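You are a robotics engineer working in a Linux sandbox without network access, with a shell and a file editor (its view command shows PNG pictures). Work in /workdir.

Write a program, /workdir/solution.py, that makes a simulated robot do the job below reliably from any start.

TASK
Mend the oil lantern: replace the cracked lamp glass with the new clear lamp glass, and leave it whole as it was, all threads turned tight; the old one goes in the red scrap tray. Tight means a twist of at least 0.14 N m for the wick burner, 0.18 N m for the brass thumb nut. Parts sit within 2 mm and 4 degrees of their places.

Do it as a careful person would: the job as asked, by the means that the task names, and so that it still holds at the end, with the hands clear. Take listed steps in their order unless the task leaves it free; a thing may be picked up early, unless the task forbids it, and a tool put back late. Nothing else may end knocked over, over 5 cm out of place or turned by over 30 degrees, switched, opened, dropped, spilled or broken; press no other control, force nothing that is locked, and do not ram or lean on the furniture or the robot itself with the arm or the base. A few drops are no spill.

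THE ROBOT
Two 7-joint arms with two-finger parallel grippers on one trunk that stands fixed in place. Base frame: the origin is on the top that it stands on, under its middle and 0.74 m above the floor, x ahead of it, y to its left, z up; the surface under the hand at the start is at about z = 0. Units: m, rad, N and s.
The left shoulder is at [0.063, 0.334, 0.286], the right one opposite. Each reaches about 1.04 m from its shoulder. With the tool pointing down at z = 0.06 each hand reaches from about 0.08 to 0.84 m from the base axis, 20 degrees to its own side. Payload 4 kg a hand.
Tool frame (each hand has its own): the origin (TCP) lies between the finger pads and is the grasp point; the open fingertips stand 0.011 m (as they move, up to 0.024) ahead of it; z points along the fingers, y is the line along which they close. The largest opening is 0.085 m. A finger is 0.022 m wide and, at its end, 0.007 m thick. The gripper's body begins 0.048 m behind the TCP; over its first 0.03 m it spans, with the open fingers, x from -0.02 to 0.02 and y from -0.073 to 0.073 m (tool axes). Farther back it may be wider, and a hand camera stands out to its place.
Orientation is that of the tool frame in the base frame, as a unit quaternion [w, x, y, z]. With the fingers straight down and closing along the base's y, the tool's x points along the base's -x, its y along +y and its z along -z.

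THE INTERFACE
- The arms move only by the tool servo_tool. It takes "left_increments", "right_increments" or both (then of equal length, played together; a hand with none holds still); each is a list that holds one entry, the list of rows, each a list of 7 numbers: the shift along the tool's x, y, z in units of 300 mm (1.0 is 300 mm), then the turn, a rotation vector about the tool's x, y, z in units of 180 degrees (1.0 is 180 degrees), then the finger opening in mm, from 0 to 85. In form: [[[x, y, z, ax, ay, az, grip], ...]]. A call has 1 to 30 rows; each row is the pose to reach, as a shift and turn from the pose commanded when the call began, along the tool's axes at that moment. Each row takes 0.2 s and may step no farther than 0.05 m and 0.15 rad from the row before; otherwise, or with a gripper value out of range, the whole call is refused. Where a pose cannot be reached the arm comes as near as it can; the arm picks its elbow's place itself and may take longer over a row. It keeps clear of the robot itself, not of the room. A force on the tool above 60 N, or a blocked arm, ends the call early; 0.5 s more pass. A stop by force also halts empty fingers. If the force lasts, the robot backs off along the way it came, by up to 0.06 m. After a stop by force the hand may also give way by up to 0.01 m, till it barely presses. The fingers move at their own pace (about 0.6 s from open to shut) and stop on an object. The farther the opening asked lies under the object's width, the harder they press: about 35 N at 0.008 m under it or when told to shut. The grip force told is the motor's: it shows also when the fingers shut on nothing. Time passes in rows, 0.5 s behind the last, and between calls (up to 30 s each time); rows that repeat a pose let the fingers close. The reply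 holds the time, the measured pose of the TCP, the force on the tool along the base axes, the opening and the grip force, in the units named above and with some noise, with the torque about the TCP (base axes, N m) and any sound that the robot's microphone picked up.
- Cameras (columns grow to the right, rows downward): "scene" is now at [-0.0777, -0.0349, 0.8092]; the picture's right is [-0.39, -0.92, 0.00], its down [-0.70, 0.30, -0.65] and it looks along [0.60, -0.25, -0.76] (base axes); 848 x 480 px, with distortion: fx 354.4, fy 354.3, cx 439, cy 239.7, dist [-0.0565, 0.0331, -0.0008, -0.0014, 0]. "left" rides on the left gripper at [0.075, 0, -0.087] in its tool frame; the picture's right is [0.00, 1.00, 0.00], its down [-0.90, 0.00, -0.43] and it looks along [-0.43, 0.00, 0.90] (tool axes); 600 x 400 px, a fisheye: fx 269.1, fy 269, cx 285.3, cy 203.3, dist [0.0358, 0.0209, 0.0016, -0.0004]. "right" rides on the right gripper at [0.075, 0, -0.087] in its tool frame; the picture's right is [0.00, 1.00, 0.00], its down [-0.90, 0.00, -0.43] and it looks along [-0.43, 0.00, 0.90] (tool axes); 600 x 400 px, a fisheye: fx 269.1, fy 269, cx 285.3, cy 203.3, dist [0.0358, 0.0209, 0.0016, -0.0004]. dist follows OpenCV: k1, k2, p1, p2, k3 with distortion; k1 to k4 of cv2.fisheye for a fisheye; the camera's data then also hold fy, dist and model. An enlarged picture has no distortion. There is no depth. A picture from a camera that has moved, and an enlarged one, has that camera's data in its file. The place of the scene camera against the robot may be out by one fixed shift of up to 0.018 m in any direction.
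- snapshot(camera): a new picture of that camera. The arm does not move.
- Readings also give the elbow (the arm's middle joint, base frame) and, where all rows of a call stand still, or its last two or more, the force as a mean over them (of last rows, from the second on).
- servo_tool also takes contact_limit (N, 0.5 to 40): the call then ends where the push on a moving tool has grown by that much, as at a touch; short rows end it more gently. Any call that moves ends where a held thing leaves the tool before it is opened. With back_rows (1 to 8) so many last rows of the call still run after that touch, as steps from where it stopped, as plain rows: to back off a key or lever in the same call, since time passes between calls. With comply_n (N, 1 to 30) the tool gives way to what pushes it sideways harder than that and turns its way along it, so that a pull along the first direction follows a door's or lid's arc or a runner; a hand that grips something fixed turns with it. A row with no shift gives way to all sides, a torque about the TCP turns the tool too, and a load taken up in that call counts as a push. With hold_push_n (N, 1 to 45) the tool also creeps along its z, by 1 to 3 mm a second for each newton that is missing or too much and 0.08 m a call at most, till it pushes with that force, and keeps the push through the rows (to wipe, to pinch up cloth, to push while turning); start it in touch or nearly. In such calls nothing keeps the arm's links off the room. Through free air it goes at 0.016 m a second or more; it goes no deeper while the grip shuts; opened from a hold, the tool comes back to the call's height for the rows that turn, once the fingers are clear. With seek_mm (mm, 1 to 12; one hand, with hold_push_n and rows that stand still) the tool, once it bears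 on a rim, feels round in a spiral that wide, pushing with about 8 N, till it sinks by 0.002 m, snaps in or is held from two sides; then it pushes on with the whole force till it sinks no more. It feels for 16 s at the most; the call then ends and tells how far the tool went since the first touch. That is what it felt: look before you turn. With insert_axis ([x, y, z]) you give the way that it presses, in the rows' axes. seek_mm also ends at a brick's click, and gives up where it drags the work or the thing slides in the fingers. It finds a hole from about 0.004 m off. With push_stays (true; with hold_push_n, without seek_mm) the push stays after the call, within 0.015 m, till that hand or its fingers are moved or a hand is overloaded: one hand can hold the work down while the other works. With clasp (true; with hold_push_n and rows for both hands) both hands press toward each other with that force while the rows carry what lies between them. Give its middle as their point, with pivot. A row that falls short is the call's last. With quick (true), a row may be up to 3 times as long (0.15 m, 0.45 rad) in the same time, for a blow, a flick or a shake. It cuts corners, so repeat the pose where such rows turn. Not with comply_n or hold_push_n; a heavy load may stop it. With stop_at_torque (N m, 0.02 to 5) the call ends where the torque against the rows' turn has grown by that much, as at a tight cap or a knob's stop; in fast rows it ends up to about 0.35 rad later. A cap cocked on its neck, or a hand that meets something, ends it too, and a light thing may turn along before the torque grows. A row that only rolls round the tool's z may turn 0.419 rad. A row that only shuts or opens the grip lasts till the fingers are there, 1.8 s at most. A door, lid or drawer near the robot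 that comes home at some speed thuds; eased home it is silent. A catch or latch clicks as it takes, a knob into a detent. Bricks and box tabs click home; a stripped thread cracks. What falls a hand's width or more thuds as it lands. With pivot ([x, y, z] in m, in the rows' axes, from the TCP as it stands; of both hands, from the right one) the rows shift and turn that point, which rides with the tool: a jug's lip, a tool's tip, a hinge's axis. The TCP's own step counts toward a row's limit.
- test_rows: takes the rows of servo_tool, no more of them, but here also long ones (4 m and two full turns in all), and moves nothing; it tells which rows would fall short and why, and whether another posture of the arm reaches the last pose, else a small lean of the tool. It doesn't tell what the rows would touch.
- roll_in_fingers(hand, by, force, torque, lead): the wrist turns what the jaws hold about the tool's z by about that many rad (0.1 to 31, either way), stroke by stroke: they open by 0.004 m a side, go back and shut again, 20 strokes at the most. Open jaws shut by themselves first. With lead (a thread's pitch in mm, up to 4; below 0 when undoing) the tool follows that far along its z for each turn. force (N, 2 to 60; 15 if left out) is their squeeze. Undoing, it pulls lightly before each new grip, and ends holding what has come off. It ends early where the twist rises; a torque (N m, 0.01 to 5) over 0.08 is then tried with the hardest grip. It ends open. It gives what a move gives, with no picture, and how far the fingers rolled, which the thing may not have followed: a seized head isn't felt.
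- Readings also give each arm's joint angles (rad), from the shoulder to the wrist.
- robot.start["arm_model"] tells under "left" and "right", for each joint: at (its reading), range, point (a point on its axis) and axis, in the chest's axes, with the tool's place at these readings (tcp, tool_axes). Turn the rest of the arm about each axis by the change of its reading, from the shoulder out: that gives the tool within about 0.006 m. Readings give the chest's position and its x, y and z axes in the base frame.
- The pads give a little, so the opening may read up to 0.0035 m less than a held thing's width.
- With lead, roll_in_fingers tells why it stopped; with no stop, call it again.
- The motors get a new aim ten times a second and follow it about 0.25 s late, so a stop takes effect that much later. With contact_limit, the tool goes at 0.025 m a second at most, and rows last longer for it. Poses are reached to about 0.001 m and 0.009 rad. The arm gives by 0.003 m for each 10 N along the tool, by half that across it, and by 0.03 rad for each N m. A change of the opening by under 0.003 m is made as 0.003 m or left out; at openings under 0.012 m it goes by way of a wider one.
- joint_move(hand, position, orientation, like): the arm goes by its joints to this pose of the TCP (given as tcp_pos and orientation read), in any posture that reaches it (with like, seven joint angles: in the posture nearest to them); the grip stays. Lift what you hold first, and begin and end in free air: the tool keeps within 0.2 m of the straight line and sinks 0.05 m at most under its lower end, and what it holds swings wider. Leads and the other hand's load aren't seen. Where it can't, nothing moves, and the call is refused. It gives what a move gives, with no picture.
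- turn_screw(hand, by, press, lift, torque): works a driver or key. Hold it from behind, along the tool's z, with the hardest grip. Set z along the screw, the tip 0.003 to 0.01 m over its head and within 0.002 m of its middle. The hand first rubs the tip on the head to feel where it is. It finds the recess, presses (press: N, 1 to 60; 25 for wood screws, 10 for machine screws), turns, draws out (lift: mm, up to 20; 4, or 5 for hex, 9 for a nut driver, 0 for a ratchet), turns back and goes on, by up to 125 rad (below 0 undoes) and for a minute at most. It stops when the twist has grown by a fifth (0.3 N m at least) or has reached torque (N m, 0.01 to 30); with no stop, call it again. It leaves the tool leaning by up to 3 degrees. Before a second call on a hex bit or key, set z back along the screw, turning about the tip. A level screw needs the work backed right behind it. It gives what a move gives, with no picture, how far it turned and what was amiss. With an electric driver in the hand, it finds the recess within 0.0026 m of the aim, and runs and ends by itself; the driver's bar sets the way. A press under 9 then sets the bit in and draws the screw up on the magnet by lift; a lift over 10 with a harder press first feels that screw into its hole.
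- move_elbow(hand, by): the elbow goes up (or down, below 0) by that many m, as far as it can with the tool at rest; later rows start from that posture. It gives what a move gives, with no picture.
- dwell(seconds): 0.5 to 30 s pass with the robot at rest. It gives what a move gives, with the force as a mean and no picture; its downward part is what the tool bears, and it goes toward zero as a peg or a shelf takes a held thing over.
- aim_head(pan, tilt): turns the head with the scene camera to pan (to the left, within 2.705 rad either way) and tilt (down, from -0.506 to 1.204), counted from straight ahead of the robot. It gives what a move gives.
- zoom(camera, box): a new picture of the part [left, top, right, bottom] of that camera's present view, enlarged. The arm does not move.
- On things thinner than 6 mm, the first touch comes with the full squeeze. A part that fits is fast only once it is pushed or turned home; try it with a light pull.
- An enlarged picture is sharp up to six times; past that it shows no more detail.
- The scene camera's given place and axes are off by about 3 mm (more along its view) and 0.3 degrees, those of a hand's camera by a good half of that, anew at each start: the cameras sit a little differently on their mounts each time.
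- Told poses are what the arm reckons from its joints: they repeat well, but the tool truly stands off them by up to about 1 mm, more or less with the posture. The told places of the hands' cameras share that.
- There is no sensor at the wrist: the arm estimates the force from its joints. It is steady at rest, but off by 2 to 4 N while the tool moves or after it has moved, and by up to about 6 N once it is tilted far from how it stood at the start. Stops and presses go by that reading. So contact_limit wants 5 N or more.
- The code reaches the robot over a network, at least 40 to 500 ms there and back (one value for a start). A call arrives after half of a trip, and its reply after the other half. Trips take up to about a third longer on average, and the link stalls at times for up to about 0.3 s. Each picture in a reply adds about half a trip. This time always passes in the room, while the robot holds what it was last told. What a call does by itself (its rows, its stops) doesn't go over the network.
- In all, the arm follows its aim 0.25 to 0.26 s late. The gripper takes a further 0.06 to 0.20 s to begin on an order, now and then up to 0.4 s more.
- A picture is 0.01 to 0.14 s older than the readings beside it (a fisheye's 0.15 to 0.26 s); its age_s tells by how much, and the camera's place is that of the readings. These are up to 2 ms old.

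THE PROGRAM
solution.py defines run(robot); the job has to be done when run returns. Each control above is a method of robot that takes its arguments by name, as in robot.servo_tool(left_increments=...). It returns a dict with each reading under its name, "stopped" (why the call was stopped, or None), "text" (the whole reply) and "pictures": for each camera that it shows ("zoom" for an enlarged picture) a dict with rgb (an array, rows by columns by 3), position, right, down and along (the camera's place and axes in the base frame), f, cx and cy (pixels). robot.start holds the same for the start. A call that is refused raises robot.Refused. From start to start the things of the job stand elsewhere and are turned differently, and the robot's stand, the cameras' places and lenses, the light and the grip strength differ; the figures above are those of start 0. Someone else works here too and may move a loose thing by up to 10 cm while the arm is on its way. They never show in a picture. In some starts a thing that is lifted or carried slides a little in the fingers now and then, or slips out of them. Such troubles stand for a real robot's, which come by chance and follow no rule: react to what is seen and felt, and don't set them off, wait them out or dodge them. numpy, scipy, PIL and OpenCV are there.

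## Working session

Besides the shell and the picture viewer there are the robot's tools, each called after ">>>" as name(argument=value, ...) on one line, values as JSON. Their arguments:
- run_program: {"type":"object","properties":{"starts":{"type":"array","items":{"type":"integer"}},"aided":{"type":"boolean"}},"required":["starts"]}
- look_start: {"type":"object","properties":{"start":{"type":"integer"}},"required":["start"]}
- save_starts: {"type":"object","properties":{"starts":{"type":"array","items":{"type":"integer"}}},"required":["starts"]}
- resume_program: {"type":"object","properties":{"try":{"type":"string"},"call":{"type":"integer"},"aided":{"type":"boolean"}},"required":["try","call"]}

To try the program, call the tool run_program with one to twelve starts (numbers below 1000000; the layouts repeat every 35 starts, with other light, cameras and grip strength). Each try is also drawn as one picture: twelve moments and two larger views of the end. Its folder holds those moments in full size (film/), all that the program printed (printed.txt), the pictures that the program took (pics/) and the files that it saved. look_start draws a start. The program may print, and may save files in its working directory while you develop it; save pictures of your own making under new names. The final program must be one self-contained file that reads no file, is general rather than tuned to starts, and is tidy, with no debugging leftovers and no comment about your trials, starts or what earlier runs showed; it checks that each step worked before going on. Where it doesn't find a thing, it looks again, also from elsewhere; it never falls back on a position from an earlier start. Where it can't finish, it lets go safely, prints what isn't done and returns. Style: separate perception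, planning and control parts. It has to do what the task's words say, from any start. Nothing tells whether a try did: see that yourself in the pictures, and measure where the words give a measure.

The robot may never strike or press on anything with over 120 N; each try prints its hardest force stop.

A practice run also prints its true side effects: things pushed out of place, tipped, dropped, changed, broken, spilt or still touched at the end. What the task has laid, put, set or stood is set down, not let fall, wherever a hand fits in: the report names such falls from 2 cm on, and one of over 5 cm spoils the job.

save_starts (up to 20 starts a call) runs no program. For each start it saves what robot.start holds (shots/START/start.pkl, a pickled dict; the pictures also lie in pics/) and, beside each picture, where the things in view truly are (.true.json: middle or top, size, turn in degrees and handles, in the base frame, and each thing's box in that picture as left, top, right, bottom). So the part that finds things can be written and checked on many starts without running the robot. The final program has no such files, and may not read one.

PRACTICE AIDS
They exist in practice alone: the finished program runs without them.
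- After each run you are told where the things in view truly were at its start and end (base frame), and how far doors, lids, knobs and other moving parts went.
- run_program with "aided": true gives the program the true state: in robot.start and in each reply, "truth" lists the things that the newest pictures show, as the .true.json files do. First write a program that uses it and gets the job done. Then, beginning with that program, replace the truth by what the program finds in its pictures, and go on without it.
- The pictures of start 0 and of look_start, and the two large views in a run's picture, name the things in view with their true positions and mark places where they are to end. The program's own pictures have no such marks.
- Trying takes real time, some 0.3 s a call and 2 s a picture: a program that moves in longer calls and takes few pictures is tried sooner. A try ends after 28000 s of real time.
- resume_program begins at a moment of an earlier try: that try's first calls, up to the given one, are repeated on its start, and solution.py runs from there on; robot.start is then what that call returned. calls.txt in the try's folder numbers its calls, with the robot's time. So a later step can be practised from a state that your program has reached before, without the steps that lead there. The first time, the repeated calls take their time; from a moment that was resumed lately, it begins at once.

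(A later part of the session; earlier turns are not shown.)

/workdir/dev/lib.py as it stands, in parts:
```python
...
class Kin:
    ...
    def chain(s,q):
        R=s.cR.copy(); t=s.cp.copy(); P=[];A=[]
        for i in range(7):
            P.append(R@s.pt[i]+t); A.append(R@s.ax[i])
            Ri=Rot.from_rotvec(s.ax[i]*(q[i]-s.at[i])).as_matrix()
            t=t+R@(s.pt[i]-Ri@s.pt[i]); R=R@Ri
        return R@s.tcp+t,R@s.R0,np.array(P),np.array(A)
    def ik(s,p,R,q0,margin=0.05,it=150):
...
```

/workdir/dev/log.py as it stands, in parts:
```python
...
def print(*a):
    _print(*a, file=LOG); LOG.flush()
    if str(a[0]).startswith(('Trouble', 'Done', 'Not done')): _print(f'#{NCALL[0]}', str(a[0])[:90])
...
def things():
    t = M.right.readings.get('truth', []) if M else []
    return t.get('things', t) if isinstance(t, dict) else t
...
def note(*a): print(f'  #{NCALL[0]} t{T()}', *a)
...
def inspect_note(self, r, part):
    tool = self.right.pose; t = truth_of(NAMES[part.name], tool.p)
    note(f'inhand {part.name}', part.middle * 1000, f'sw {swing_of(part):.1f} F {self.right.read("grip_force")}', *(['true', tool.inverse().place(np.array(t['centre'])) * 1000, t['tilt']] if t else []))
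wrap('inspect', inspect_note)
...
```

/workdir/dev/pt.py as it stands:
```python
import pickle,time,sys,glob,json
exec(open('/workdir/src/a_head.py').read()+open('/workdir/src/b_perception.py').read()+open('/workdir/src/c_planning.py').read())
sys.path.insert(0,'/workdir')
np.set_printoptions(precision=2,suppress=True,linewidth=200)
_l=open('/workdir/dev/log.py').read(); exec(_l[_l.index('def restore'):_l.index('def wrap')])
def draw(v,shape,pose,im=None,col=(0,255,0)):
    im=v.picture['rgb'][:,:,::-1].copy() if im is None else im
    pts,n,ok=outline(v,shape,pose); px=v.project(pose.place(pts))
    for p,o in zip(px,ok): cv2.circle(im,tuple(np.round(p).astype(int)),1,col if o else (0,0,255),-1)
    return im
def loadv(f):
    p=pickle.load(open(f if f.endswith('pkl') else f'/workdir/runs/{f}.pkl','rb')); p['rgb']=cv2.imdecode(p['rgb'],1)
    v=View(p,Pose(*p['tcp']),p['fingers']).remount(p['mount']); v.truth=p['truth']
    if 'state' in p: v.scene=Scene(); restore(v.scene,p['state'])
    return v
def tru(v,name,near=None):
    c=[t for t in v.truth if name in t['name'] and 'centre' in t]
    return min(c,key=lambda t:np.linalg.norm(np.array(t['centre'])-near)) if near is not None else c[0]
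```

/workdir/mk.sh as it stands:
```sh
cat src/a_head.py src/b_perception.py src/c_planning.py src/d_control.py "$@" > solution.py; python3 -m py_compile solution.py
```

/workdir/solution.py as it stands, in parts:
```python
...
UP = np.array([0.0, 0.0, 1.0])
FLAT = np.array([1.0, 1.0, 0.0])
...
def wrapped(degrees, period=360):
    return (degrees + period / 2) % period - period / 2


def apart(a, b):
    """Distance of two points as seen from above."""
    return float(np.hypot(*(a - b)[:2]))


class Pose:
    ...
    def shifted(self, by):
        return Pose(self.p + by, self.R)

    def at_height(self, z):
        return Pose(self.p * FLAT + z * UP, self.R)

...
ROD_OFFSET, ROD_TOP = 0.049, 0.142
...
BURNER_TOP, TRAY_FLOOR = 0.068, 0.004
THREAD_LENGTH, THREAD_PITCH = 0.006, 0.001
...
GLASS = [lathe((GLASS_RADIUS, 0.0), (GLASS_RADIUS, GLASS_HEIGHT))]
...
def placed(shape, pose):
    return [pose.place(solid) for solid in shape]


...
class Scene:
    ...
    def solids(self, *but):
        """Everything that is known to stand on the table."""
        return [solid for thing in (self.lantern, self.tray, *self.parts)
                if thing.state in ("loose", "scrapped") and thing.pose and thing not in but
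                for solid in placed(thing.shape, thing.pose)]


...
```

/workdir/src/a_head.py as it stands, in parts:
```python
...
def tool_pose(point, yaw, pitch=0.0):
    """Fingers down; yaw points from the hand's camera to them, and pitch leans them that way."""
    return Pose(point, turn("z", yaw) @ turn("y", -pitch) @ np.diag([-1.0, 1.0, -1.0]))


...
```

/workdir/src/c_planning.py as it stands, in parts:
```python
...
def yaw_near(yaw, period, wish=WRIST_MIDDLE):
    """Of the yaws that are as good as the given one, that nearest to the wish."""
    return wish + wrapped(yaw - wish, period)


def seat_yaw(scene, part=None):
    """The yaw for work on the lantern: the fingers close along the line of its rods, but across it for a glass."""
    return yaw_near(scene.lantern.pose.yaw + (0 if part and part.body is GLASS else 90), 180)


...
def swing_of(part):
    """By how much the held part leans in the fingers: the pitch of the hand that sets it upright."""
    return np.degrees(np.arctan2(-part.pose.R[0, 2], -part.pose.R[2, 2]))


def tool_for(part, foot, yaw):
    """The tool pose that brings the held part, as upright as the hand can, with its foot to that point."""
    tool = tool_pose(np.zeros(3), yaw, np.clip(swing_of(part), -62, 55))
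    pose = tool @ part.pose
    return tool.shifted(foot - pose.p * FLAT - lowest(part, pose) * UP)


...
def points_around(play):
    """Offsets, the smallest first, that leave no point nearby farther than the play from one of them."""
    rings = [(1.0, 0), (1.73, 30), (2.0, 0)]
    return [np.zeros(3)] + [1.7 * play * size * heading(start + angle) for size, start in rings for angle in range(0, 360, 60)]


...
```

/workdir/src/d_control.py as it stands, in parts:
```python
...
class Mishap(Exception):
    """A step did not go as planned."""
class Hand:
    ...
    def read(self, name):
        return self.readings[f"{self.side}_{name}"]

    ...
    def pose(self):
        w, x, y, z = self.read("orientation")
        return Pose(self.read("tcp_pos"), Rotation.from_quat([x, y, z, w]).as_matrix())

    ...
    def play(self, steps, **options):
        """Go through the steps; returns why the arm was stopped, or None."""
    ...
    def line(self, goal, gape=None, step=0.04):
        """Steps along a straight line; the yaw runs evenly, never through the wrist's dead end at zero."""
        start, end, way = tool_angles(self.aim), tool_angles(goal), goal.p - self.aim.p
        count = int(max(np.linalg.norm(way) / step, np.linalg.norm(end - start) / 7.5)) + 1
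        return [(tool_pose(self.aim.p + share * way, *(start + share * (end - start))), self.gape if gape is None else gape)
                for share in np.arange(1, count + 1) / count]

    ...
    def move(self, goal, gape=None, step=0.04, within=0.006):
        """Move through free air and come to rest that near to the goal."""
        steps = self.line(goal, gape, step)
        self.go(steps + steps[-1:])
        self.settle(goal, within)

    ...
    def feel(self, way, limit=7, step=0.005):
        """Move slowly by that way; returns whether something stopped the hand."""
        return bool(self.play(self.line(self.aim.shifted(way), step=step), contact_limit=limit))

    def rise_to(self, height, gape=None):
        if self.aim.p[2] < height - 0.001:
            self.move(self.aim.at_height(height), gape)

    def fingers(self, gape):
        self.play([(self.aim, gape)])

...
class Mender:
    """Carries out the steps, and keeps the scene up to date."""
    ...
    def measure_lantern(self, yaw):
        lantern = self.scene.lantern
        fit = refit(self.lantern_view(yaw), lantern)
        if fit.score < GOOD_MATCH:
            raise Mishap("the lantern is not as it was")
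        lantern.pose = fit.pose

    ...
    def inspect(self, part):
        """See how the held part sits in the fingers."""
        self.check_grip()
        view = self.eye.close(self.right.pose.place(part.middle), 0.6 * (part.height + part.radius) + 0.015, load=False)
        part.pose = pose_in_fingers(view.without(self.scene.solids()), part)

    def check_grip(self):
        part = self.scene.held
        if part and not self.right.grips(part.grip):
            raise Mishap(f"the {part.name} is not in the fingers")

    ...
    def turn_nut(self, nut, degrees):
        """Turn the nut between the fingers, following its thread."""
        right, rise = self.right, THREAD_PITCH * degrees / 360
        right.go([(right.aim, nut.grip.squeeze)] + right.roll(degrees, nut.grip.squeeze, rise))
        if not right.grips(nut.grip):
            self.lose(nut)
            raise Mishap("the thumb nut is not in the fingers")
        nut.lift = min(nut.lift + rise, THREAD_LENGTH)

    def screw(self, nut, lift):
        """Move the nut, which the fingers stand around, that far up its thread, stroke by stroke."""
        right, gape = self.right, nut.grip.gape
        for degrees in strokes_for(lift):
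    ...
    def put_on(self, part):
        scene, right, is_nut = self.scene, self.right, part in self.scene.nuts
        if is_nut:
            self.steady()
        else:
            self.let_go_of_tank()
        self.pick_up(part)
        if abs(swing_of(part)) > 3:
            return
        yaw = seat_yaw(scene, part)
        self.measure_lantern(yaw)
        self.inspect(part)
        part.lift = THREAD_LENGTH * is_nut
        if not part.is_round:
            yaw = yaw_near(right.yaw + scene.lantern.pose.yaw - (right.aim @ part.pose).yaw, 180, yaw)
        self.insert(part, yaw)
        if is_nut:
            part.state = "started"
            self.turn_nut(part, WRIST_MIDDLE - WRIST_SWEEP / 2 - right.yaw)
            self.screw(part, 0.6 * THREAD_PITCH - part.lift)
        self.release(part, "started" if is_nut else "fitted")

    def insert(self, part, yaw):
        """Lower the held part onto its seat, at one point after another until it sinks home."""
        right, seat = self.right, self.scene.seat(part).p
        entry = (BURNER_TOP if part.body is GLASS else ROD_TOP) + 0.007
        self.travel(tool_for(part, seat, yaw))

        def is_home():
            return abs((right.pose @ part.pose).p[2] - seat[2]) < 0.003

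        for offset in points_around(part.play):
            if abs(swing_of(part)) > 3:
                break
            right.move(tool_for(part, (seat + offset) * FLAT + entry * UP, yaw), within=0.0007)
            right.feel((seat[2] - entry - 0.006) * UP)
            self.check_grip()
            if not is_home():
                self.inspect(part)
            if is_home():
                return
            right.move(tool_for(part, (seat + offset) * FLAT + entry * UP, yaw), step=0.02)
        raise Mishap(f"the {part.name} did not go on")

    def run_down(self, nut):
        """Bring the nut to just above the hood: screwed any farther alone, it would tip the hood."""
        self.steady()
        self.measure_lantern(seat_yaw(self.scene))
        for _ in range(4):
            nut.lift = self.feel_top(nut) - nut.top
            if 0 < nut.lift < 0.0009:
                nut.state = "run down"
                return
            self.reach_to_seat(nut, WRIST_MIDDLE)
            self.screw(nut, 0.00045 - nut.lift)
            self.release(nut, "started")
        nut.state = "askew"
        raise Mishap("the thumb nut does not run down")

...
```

```bash
cd /workdir && sed -i 's/^    w=v.without.*/    w=v.without(s.solids())/' t14.py && python3 t14.py glass 015_start6 015_start10 015_start17 015_start11 015_start8 | cut -c1-130;  python3 t14.py nut 015_start6 015_start10 015_start17 015_start11 015_start8 015_start9 | cut -c1-130
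```

```text
start6 142 cracked mid [-0.03 -0.2  36.7 ] true [-0.  -1.  37.5] sw -0.0 m 0.00 s 0.04 n 14 0.0s
start6 183 clear g mid [ 0.05 -0.16 36.9 ] true [-0.1  0.2 37.4] sw 0.2 m 1.00 s 0.51 n 4 0.0s
start6 187 clear g mid [ 0.05 -0.16 36.9 ] true [-0.5 -0.  37.3] sw 0.2 m 0.91 s 0.41 n 4 0.0s
start10 143 cracked mid [ 0.17 -0.08 36.9 ] true [-0.   0.2 36.8] sw 0.0 m 0.80 s 0.14 n 14 0.0s
start10 188 clear g mid [-0.76  0.07 36.6 ] true [-1.6  0.2 36.9] sw -0.2 m 0.94 s 0.43 n 4 0.0s
start10 192 clear g mid [-0.76  0.07 36.6 ] true [-0.8  0.6 36.7] sw -0.2 m 1.00 s 0.41 n 4 0.0s
start17 26 clear g mid [ 0.15 -0.07 36.7 ] true [-0.4 -0.3 36.6] sw 0.5 m 0.98 s 0.46 n 4 0.0s
start17 32 clear g mid [ 0.15 -0.07 36.7 ] true [-0.5  0.1 36.6] sw 0.5 m 1.00 s 0.50 n 4 0.0s
start17 169 cracked mid [-0.33 -0.12 37.9 ] true [-1.  -0.6 37.6] sw -0.1 m 0.00 s 0.07 n 14 0.0s
start17 205 clear g mid [ 0.91  0.   36.9 ] true [-1.1  0.2 36.7] sw -0.0 m 1.00 s 0.51 n 4 0.0s
start17 209 clear g mid [ 0.91  0.   36.9 ] true [-0.6  0.5 36.6] sw -0.0 m 0.98 s 0.46 n 4 0.0s
start11 142 cracked mid [-0.67 -0.08 45.43] true [ 0.4 -0.4 42.8] sw 0.0 m 0.87 s 0.22 n 4 0.0s
start11 177 clear g mid [ 0.25  0.18 36.9 ] true [ 0.4 -0.5 36.9] sw 0.0 m 1.00 s 0.47 n 4 0.0s
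start11 181 clear g mid [ 0.25  0.18 41.08] true [-1.  -0.5 40.5] sw 0.0 m 0.92 s 0.46 n 4 0.0s
start11 189 clear g mid [ 0.25  0.18 47.3 ] true [-0.3 -0.1 46.8] sw 0.0 m 1.00 s 0.23 n 4 0.0s
start8 166 cracked mid [ 0.44  0.12 36.9 ] true [ 0.6 -0.9 37. ] sw 0.1 m 0.00 s 0.04 n 14 0.0s
start8 221 clear g mid [ 0.5  -0.05 37.2 ] true [ 0.1  0.1 37.8] sw 0.3 m 1.00 s 0.46 n 4 0.0s
start8 225 clear g mid [ 0.5  -0.05 37.2 ] true [-0.7  1.1 37.4] sw 0.3 m 1.00 s 0.34 n 4 0.0s
start6 60 thumb n mid [ 2.05  0.   16.8 ] true [ 0.1 -0.6 16.4] sw -0.0 m 1.00 s 0.58 n 4 0.0s
start6 104 thumb n mid [ 0.86  0.14 17.51] true [-0.7 -0.5 16.3] sw -0.4 m 1.00 s 0.43 n 4 0.0s
start6 363 thumb n mid [-0.4  -0.01 16.5 ] true [-2.1 -0.9 16.3] sw -0.3 m 1.00 s 0.60 n 4 0.0s
start6 367 thumb n mid [-0.4  -0.01 16.5 ] true [-1.3 -1.1 16.9] sw -0.3 m 0.72 s 0.61 n 14 0.1s
start6 410 thumb n mid [ 0.13 -0.08 15.5 ] true [-0.7 -0.6 15.9] sw 0.1 m 1.00 s 0.57 n 4 0.0s
start6 414 thumb n mid [ 0.13 -0.08 15.5 ] true [-0.2 -0.6 14.8] sw 0.1 m 0.69 s 0.58 n 14 0.1s
start10 60 thumb n mid [ 0.46  0.13 16.1 ] true [ 0.2  0.2 16.1] sw 0.3 m 0.98 s 0.61 n 4 0.0s
start10 104 thumb n mid [ 1.14  0.09 16.4 ] true [ 0.1  0.4 15.7] sw -0.2 m 1.00 s 0.57 n 4 0.0s
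start10 246 thumb n mid [ 0.39 -0.04 16.5 ] true [ 0.   0.2 16.4] sw 0.2 m 1.00 s 0.59 n 4 0.0s
start10 250 thumb n mid [ 0.39 -0.04 16.5 ] true [-0.5 -0.4 16.2] sw 0.2 m 0.90 s 0.60 n 4 0.0s
start10 294 thumb n mid [ 0.28 -0.03 15.7 ] true [-0.4 -0.4 16.4] sw -0.1 m 0.98 s 0.59 n 4 0.0s
start10 298 thumb n mid [ 0.28 -0.03 15.7 ] true [-0.3 -0.4 15.9] sw -0.1 m 0.93 s 0.59 n 4 0.0s
start17 85 thumb n mid [ 0.43  0.13 16.7 ] true [-0.4 -0.4 16.1] sw 0.0 m 1.00 s 0.33 n 4 0.0s
start17 131 thumb n mid [ 0.15  0.03 17.8 ] true [-0.3  0.6 16.3] sw -0.1 m 1.00 s 0.60 n 4 0.0s
start17 273 thumb n mid [ 0.38  0.04 16.3 ] true [-0.2  0.9 16.2] sw -0.2 m 1.00 s 0.57 n 4 0.0s
start17 277 thumb n mid [ 0.38  0.04 16.3 ] true [-0.5 -0.9 16.5] sw -0.2 m 0.85 s 0.59 n 4 0.0s
start17 320 thumb n mid [ 0.13  0.02 16.8 ] true [-0.5 -0.5 16.6] sw 0.2 m 1.00 s 0.59 n 4 0.0s
start17 324 thumb n mid [ 0.13  0.02 16.8 ] true [-0.2 -0.6 16.4] sw 0.2 m 0.85 s 0.59 n 4 0.0s
start11 62 thumb n mid [ 0.93  0.11 16.51] true [ 0.2 -0.3 16.1] sw -0.3 m 1.00 s 0.58 n 4 0.0s
start11 105 thumb n mid [ 0.37  0.13 16.6 ] true [ 0.2 -0.9 16.3] sw 0.3 m 1.00 s 0.60 n 4 0.0s
start11 236 thumb n mid [ 0.42  0.03 15.6 ] true [ 0.2 -0.6 15.4] sw 0.0 m 1.00 s 0.57 n 4 0.0s
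start11 240 thumb n mid [ 0.42  0.03 34.82] true [ 0.8 -0.2 33.6] sw 0.0 m 0.76 s 0.66 n 14 0.1s
start11 284 thumb n mid [-0.34  0.05 15.9 ] true [-0.2 -0.2 15.8] sw -0.0 m 1.00 s 0.59 n 4 0.0s
start11 288 thumb n mid [-0.34  0.05 15.9 ] true [ 0.5 -0.3 15.5] sw -0.0 m 0.93 s 0.58 n 4 0.0s
start8 62 thumb n mid [ 0.87  0.08 17.6 ] true [-0.1 -0.3 16.1] sw -0.0 m 1.00 s 0.58 n 4 0.0s
start8 106 thumb n mid [-0.13  0.06 18.8 ] true [ 0.  -0.8 16.7] sw 0.6 m 0.97 s 0.45 n 4 0.0s
start8 279 thumb n mid [-0.08  0.05 16.4 ] true [-1.  -0.6 16.1] sw -0.0 m 1.00 s 0.59 n 4 0.0s
start8 283 thumb n mid [-0.08  0.05 16.4 ] true [-1.  -0.9 16.3] sw -0.0 m 0.64 s 0.59 n 14 0.1s
start8 328 thumb n mid [-0.02  0.07 15.6 ] true [-0.6 -0.6 14.9] sw -0.1 m 1.00 s 0.58 n 4 0.0s
start8 332 thumb n mid [-0.02  0.07 15.6 ] true [ 0.1 -1.2 15.7] sw -0.1 m 0.61 s 0.57 n 14 0.1s
start9 60 thumb n mid [ 0.23  0.07 16.3 ] true [ 0.1 -0.6 15.6] sw 0.1 m 0.97 s 0.58 n 4 0.0s
start9 105 thumb n mid [ 0.61  0.11 18.5 ] true [ 0.8 -1.  16.2] sw -0.3 m 1.00 s 0.60 n 4 0.0s
start9 231 thumb n mid [-0.    0.02 15.7 ] true [-0.2 -0.1 16.1] sw -0.1 m 1.00 s 0.58 n 4 0.0s
start9 235 thumb n mid [-0.    0.02 15.7 ] true [-0.3 -1.1 15.1] sw -0.1 m 0.93 s 0.59 n 4 0.0s
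start9 278 thumb n mid [-0.11 -0.04 15.7 ] true [-1.1  0.4 15.6] sw -0.2 m 0.98 s 0.61 n 4 0.0s
start9 282 thumb n mid [-0.11 -0.04 15.7 ] true [ 0.  -0.8 15.5] sw -0.2 m 0.86 s 0.61 n 4 0.0s
```

```bash
cd /workdir && for s in 6 8 9 10 11 17; do echo "-- $s"; grep -h " screw " runs/015_start$s/log.txt | python3 -c "
import sys,re
for l in sys.stdin:
    st=re.findall(r'([\d.]+)/([\d.]+)/([\d.]+)/(-?[\d.]+)',l)
    print(l.split()[3],' '.join(s[1] for s in st),'| maxtilt',max(float(s[2]) for s in st),'maxM',max(abs(float(s[3])) for s in st),l[l.index(' el'):].strip())
"; grep -h " top " runs/015_start$s/log.txt | awk '{printf "%s/%s ",$6,$8}'; echo; grep -h " twist " runs/015_start$s/log.txt | awk '{printf "%s ",$4}'; echo; done
```

```text
-- 6
6.55 1.3 1.9 2.1 2.4 1.7 1.8 2.0 2.2 2.1 1.9 2.1 | maxtilt 0.4 maxM 0.06 el 0.534 L [ 592.6 -214.8]
6.55 1.7 1.0 0.5 0.8 0.7 0.8 0.8 0.5 0.7 0.7 1.0 | maxtilt 0.6 maxM 0.11 el 0.483 L [ 593.1 -215. ]
-5.01 1.0 0.7 0.8 0.6 0.6 0.9 0.6 0.1 1.5 1.6 | maxtilt 0.5 maxM 0.14 el 0.482 L [ 593.8 -214.8]
-5.01 0.3 0.5 0.3 0.6 0.7 0.8 0.3 0.7 1.1 1.1 | maxtilt 0.6 maxM 0.09 el 0.493 L [ 594.2 -215.3]
0.00/0.00 0.00/0.00 0.40/0.60 0.20/0.60 -0.50/0.40 -0.60/0.20 
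0.28 0.11 -0.04 -0.05 0.08 0.31 0.27 0.35 
-- 8
6.55 0.2 0.1 0.7 0.6 0.7 0.4 0.4 0.6 0.7 0.7 0.9 | maxtilt 0.3 maxM 0.34 el 0.53 L [ 593.4 -213.5]
6.55 0.9 0.5 0.7 0.8 0.6 0.4 0.3 0.3 0.5 0.6 0.4 | maxtilt 0.6 maxM 0.27 el 0.528 L [ 593.6 -214.2]
-5.01 0.8 1.2 0.9 1.3 1.6 1.4 2.1 1.8 2.0 1.9 | maxtilt 0.6 maxM 0.34 el 0.55 L [ 594.  -213.9]
-5.01 0.2 1.1 0.5 1.2 1.1 0.9 1.3 1.7 1.9 1.4 | maxtilt 0.6 maxM 0.29 el 0.549 L [ 594.2 -214.3]
0.00/0.00 0.00/0.00 0.40/0.60 0.60/0.60 -0.60/0.40 -0.20/0.60 
0.18 0.33 -0.15 0.09 -0.11 0.04 0.07 0.22 0.38 0.13 0.37 0.19 0.30 0.37 0.45 
-- 9
6.55 0.8 0.7 0.5 0.4 0.3 0.5 0.3 0.4 0.4 0.1 0.2 | maxtilt 0.5 maxM 0.19 el 0.537 L [ 597.6 -215.3]
6.55 0.4 0.6 0.6 1.0 0.1 0.7 0.4 0.8 0.9 0.9 0.7 | maxtilt 0.5 maxM 0.21 el 0.545 L [ 597.8 -216.1]
-5.01 0.5 0.0 0.2 0.2 0.2 0.2 0.2 0.3 0.3 0.1 | maxtilt 0.5 maxM 0.26 el 0.559 L [ 593.8 -213.9]
-5.01 0.1 1.4 1.9 2.1 2.4 2.2 2.3 2.1 1.6 1.7 | maxtilt 0.7 maxM 0.16 el 0.493 L [ 594.2 -214.7]
0.00/0.00 0.00/0.00 0.50/0.60 0.70/0.60 -0.20/0.50 -0.20/0.70 
0.29 0.07 -0.02 0.05 0.12 0.29 0.09 0.35 0.34 0.31 
-- 10
6.55 0.5 0.4 0.5 0.4 0.5 0.5 0.5 0.3 0.7 0.9 0.5 | maxtilt 0.6 maxM 0.1 el 0.532 L [ 595.5 -213.3]
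6.55 0.4 0.3 0.6 0.6 0.4 0.3 0.4 0.8 0.9 0.7 1.2 | maxtilt 0.4 maxM 0.29 el 0.487 L [ 595.6 -213.6]
-5.01 0.1 0.8 0.6 1.0 1.1 0.9 1.3 1.3 1.5 1.0 | maxtilt 0.7 maxM 0.26 el 0.547 L [ 593.9 -214.1]
-5.01 1.4 2.5 2.0 2.1 1.7 2.1 1.7 2.0 1.8 2.2 | maxtilt 0.7 maxM 0.25 el 0.535 L [ 594.4 -214.9]
0.00/0.00 0.00/0.00 0.60/0.60 0.60/0.60 -0.40/0.60 0.00/0.60 
0.29 0.01 0.03 0.02 0.08 0.07 0.15 0.23 0.39 0.21 0.34 0.52 0.35 
-- 11
6.55 1.3 1.2 1.8 1.3 1.8 1.3 1.4 1.3 1.3 1.3 1.1 | maxtilt 0.5 maxM 0.1 el 0.523 L [ 627.6 -249.3]
6.55 1.6 0.6 0.5 0.7 0.9 0.6 0.9 0.7 0.8 0.9 0.3 | maxtilt 0.5 maxM 0.12 el 0.551 L [ 628.1 -249.7]
-5.01 0.4 2.6 2.5 3.3 3.2 3.7 3.6 4.6 5.2 5.2 | maxtilt 0.7 maxM 0.08 el 0.503 L [ 628.6 -251.2]
-5.01 1.2 1.7 1.3 1.5 1.4 1.3 1.2 1.4 1.2 1.4 | maxtilt 0.7 maxM 0.12 el 0.486 L [ 628.7 -252.3]
0.00/0.00 0.00/0.00 0.20/0.60 0.80/0.60 -0.50/0.20 0.00/0.80 
0.28 0.01 0.06 0.02 0.16 0.04 0.30 0.42 0.37 
-- 17
6.55 0.4 0.5 0.5 0.5 0.5 0.6 0.5 0.4 0.2 0.5 0.4 | maxtilt 0.5 maxM 0.26 el 0.538 L [ 593.9 -214.9]
6.55 1.2 0.3 0.6 0.6 0.5 0.8 0.6 0.7 0.7 0.7 0.4 | maxtilt 0.3 maxM 0.1 el 0.495 L [ 594.1 -215.5]
-5.01 1.0 0.6 0.5 0.5 1.1 1.2 1.2 1.4 0.9 1.0 | maxtilt 0.6 maxM 0.2 el 0.505 L [ 593.  -215.2]
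-5.01 0.3 1.4 1.9 1.5 2.2 1.4 2.0 2.4 2.3 1.7 | maxtilt 0.5 maxM 0.24 el 0.497 L [ 593.4 -215.9]
0.00/0.00 0.00/0.00 0.50/0.60 0.70/0.60 -0.50/0.50 -0.30/0.70 
0.44 -0.02 0.09 -0.10 -0.03 0.16 0.25 0.36 0.25 0.33 0.32 0.44 
```

```bash
cd /workdir && python3 - <<'E'
import pickle,numpy as np
s=pickle.load(open('shots/11/start.pkl','rb'))
m=s['arm_model']['right']
print(type(m), m.keys() if isinstance(m,dict) else '')
for j in m['joints']: print(j)
print(m['tcp'],m['tool_axes'])
E
head -c 600 runs/015_start11/calls.txt; ls k1.py && sed -n 1,40p k1.py
```

```text
<class 'dict'> dict_keys(['at', 'range', 'point', 'axis', 'slides', 'tcp', 'tool_axes'])
1 1.6 s servo_tool
2 12.2 s joint_move
3 22.9 s joint_move
4 24.0 s servo_tool
5 24.2 s snapshot
6 28.5 s servo_tool
7 28.7 s zoom
8 32.3 s servo_tool
9 32.5 s zoom
10 36.1 s servo_tool
11 36.3 s zoom
12 40.3 s servo_tool
13 40.5 s snapshot
14 41.5 s test_rows
15 44.7 s servo_tool
16 44.9 s snapshot
17 46.6 s servo_tool
18 46.8 s snapshot
19 48.3 s servo_tool
20 49.4 s servo_tool
21 51.2 s servo_tool
22 52.9 s servo_tool
23 54.4 s servo_tool
24 54.6 s zoom
25 56.5 s servo_tool
26 57.5 s servo_tool
27 59.4 s servo_tool
28 60.5 s servo_tool
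29 64.4 s servo_tool
30 65.4 s servo_tool
31 66.5 s serk1.py
exec(open('dev/lib.py').read())
np.set_printoptions(precision=3,suppress=True,linewidth=150)
import os
for s in sorted(int(x) for x in os.listdir('shots')):
    st=pickle.load(open(f'shots/{s}/start.pkl','rb'))
    print(s,st['left_joint angles'],st['right_joint angles'],st['right_elbow'])
st=pickle.load(open('shots/0/start.pkl','rb'))
K=Kin(st,'left'); print(K.chain([0.4, 1.112, -1.911, 0.595, 1.459, 1.96, 3.063])[:2], quat_to_R([0.046, 0.497, 0.862, -0.088]))
K=Kin(st,'right')
st=pickle.load(open('shots/1/start.pkl','rb'))
q0=st['right_joint angles']
print(K.chain(q0)[:2], st['right_tcp_pos'])
for yaw in range(-180,180,30):
    q=K.ik(np.array([0.559,-0.262,0.16]),down(np.radians(yaw)),q0)
    print(yaw,q)Traceback (most recent call last):
  File "<stdin>", line 5, in <module>
KeyError: 'joints'
```

```bash
cd /workdir && python3 - <<'E'
import pickle,numpy as np
s=pickle.load(open('shots/11/start.pkl','rb'))
m=s['arm_model']['right']
print(m['range'])
E
grep -n "class Kin" -A32 dev/lib.py
```

```text
[[-3.05433, 3.05433], [-2.19911, 2.19911], [-3.05433, 3.05433], [0.03491, 2.53073], [-3.05433, 3.05433], [-2.04204, 2.04204], [-3.05433, 3.05433]]
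96:class Kin:
97-    def __init__(s,start,side):
98-        m=start['arm_model'][side]
99-        s.at=np.array(m['at']); s.rng=np.array(m['range']); s.pt=np.array(m['point']); s.ax=np.array(m['axis'])
100-        s.ax/=np.linalg.norm(s.ax,axis=1)[:,None]
101-        s.tcp=np.array(m['tcp']); s.R0=np.array(m['tool_axes']).T
102-        s.cp=np.array(start['chest position']); s.cR=np.array(start['chest axes']).T
103-    def chain(s,q):
104-        R=s.cR.copy(); t=s.cp.copy(); P=[];A=[]
105-        for i in range(7):
106-            P.append(R@s.pt[i]+t); A.append(R@s.ax[i])
107-            Ri=Rot.from_rotvec(s.ax[i]*(q[i]-s.at[i])).as_matrix()
108-            t=t+R@(s.pt[i]-Ri@s.pt[i]); R=R@Ri
109-        return R@s.tcp+t,R@s.R0,np.array(P),np.array(A)
110-    def ik(s,p,R,q0,margin=0.05,it=150):
111-        q=np.array(q0,float)
112-        for _ in range(it):
113-            t,Rt,P,A=s.chain(q)
114-            e=np.r_[p-t,0.3*Rot.from_matrix(R@Rt.T).as_rotvec()]
115-            if np.linalg.norm(e)<2e-4: return q
116-            J=np.vstack([np.cross(A,t-P).T,0.3*A.T])
117-            dq=J.T@np.linalg.solve(J@J.T+1e-4*np.eye(6),e)
118-            dq*=min(1,0.3/np.abs(dq).max())
119-            q=np.clip(q+dq,s.rng[:,0]+margin,s.rng[:,1]-margin)
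120-        return None
121-
122-def pic_axes(pic): return np.array([pic['right'],pic['down'],pic['along']])
123-def project(pic,P):
124-    c=(np.atleast_2d(P)-pic['position'])@pic_axes(pic).T
125-    x,y=c[:,0]/c[:,2],c[:,1]/c[:,2]
126-    if 'dist' in pic:
127-        k=pic['dist']
128-        if pic['model']=='fisheye':
```

```bash
cd /workdir && python3 - <<'E'
exec(open('dev/lib.py').read())
K0=Kin
exec(open('src/a_head.py').read())
np.set_printoptions(precision=2,suppress=True,linewidth=150)
st=pickle.load(open('shots/11/start.pkl','rb'))
K=K0(st,'right')
for P in [(0.629,-0.332,0.165),(0.559,-0.262,0.165),(0.524,-0.227,0.165)]:
  t=tool_pose(P,225)
  q=K.ik(t.p,t.R,[0.15, 0.4, 0.1, 1.1, 0.0, 1.6, 0.7]); print(P,q,K.chain(q)[2][3])
  for yaw in (305,195,125,85):
    t=tool_pose(P,yaw); 
    q0=q.copy(); q0[6]+=np.radians(225-yaw)
    qq=K.ik(t.p,t.R,q0); print(yaw,qq)
E
```

```text
(0.629, -0.332, 0.165) [ 0.04  0.73  0.09  1.25 -0.06  1.16  0.84] [ 0.34 -0.32  0.6 ]
305 [-0.3   0.81 -0.59  1.23  0.44  1.22  1.88]
195 [ 0.17  0.74  0.35  1.26 -0.25  1.18  0.44]
125 None
85 None
(0.559, -0.262, 0.165) [ 0.17  0.59  0.06  1.52 -0.04  1.03  0.69] [ 0.29 -0.3   0.64]
305 [-0.25  0.69 -0.65  1.5   0.45  1.1   1.69]
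195 [ 0.34  0.6   0.33  1.53 -0.21  1.05  0.31]
125 None
85 None
(0.524, -0.227, 0.165) [ 0.25  0.53  0.05  1.63 -0.03  0.98  0.6 ] [ 0.27 -0.28  0.65]
305 [-0.2   0.63 -0.67  1.61  0.44  1.05  1.59]
195 [ 0.42  0.54  0.32  1.63 -0.19  1.    0.22]
125 None
85 None
```

```bash
cd /workdir && python3 - <<'E'
p='src/c_planning.py'; s=open(p).read()
s=s.replace('''    return yaw_near(scene.lantern.pose.yaw + (0 if part and part.body is GLASS else 90), 180)
''','''    yaw = yaw_near(scene.lantern.pose.yaw + (0 if part and part.body is GLASS else 90), 180)
    if part is scene.hood is scene.held:
        yaw += wrapped(scene.lantern.pose.yaw - (tool_pose(np.zeros(3), yaw) @ part.pose).yaw, 180)
    return yaw
''')
open(p,'w').write(s)
p='src/d_control.py'; s=open(p).read()
s=s.replace('''        yaw = seat_yaw(scene, part)
        self.measure_lantern(yaw)
        self.inspect(part)
        part.lift = THREAD_LENGTH * is_nut
        if not part.is_round:
            yaw = yaw_near(right.yaw + scene.lantern.pose.yaw - (right.aim @ part.pose).yaw, 180, yaw)
        self.insert(part, yaw)
''','''        self.measure_lantern(seat_yaw(scene, part))
        part.lift = THREAD_LENGTH * is_nut
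        self.insert(part)
''')
old=s[s.index('    def insert(self'):s.index('    def run_down')]
new='''    def insert(self, part):
        """Lower the held part onto its seat, at one point after another until it sinks home."""
        scene, right, seat = self.scene, self.right, self.scene.seat(part).p
        entry = (BURNER_TOP if part.body is GLASS else ROD_TOP) + 0.007
        self.travel(tool_for(part, seat, seat_yaw(scene, part)))
        self.inspect(part)

        def is_home():
            return abs((right.pose @ part.pose).p[2] - seat[2]) < 0.003

        for offset in points_around(part.play):
            if abs(swing_of(part)) > 3:
                break
            right.move(tool_for(part, (seat + offset) * FLAT + entry * UP, seat_yaw(scene, part)), within=0.0007)
            right.feel((seat[2] - entry - 0.006) * UP)
            self.check_grip()
            if not is_home():
                self.inspect(part)
            if is_home():
                return
            right.move(tool_for(part, (seat + offset) * FLAT + entry * UP, right.yaw), step=0.02)
        raise Mishap(f"the {part.name} did not go on")

'''
s=s.replace(old,new)
s=s.replace('''        nut.lift = min(nut.lift + rise, THREAD_LENGTH)
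''','''        nut.lift = min(nut.lift + rise, THREAD_LENGTH)
        # Half a turn about a point beside the rod draws the hand aside by twice as much.
        pull = (right.pose.p - self.scene.seat(nut).p) * FLAT
        self.scene.lantern.pose = self.scene.lantern.pose.shifted(0.4 * pull)
''')
open(p,'w').write(s)
p='dev/log.py'; s=open(p).read()
s=s.replace('''f" err {apart(np.array(t['centre']), p.middle) * 1000:.1f}" if t else \'\'''','''f"/{t['tilt']} err {apart(np.array(t['centre']), p.middle) * 1000:.1f}" if t else \'\'''')
s=s.replace("""f'sw {swing_of(part):.1f} F""","""f'sw {swing_of(part):.1f} y{(tool @ part.pose).yaw % 180:.0f} F""")
s=s.replace("""* 1000, t['tilt']] if t""","""* 1000, t['tilt'], t['yaw'] % 180] if t""")
open(p,'w').write(s)
E
cat > dev/drop.py <<'E'


import random
RND = random.Random(os.urandom(8))
DROPS = [0]
CHANCE = {'thumb nut': 0.45, 'hood': 0.5, 'cracked glass': 0.5, 'clear glass': 0.5}
DROPPED = set()
_travel = Mender.travel
def travel(self, goal, gape=None):
    part, right = self.scene.held, self.right
    key = part and (id(part), self.scene.old_glass.state == 'scrapped' and part is not self.scene.old_glass)
    if part and key not in DROPPED and DROPS[0] < 4:
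        DROPPED.add(key)
        if RND.random() < CHANCE[part.name]:
            DROPS[0] += 1
            if RND.random() < 0.75:
                steps = right.line(right.aim.shifted(RND.uniform(0.04, 0.11) * UP)); how = 'rise'
            else:
                below = np.linalg.norm(np.concatenate(placed(part.shape, part.pose)), axis=1).max()
                height = max(solid[:, 2].max() for solid in self.scene.solids()) + below + 0.018
                right.rise_to(height)
                steps = right.line(goal.at_height(height)); steps = steps[:RND.randint(2, max(2, len(steps)))]; how = 'carry'
            steps[-1] = (steps[-1][0], part.grip.width + 0.008)
            right.play(steps + steps[-1:]); right.fingers(0)
            note('DROP', part.name, how, right.pose.p * 1000)
            raise Mishap('test drop')
    _travel(self, goal, gape)
Mender.travel = travel
def tr(self):
    note('truth', '; '.join(f"{t['name'][:14]} {np.round(np.array(t['centre']) * 1000)} t{t['tilt']} y{t['yaw']}" for t in things() if 'centre' in t and any(n in t['name'] for n in ('nut', 'hood', 'glass', 'tank'))))
_survey = Mender.survey
_recover = Mender.recover
def recover(self):
    try: _recover(self)
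    finally: tr(self)
Mender.recover = recover
E
sh mk.sh dev/log.py dev/drop.py && grep -n "def travel" solution.py
```

```text
1016:    def travel(self, goal, gape=None):
1507:def travel(self, goal, gape=None):
```

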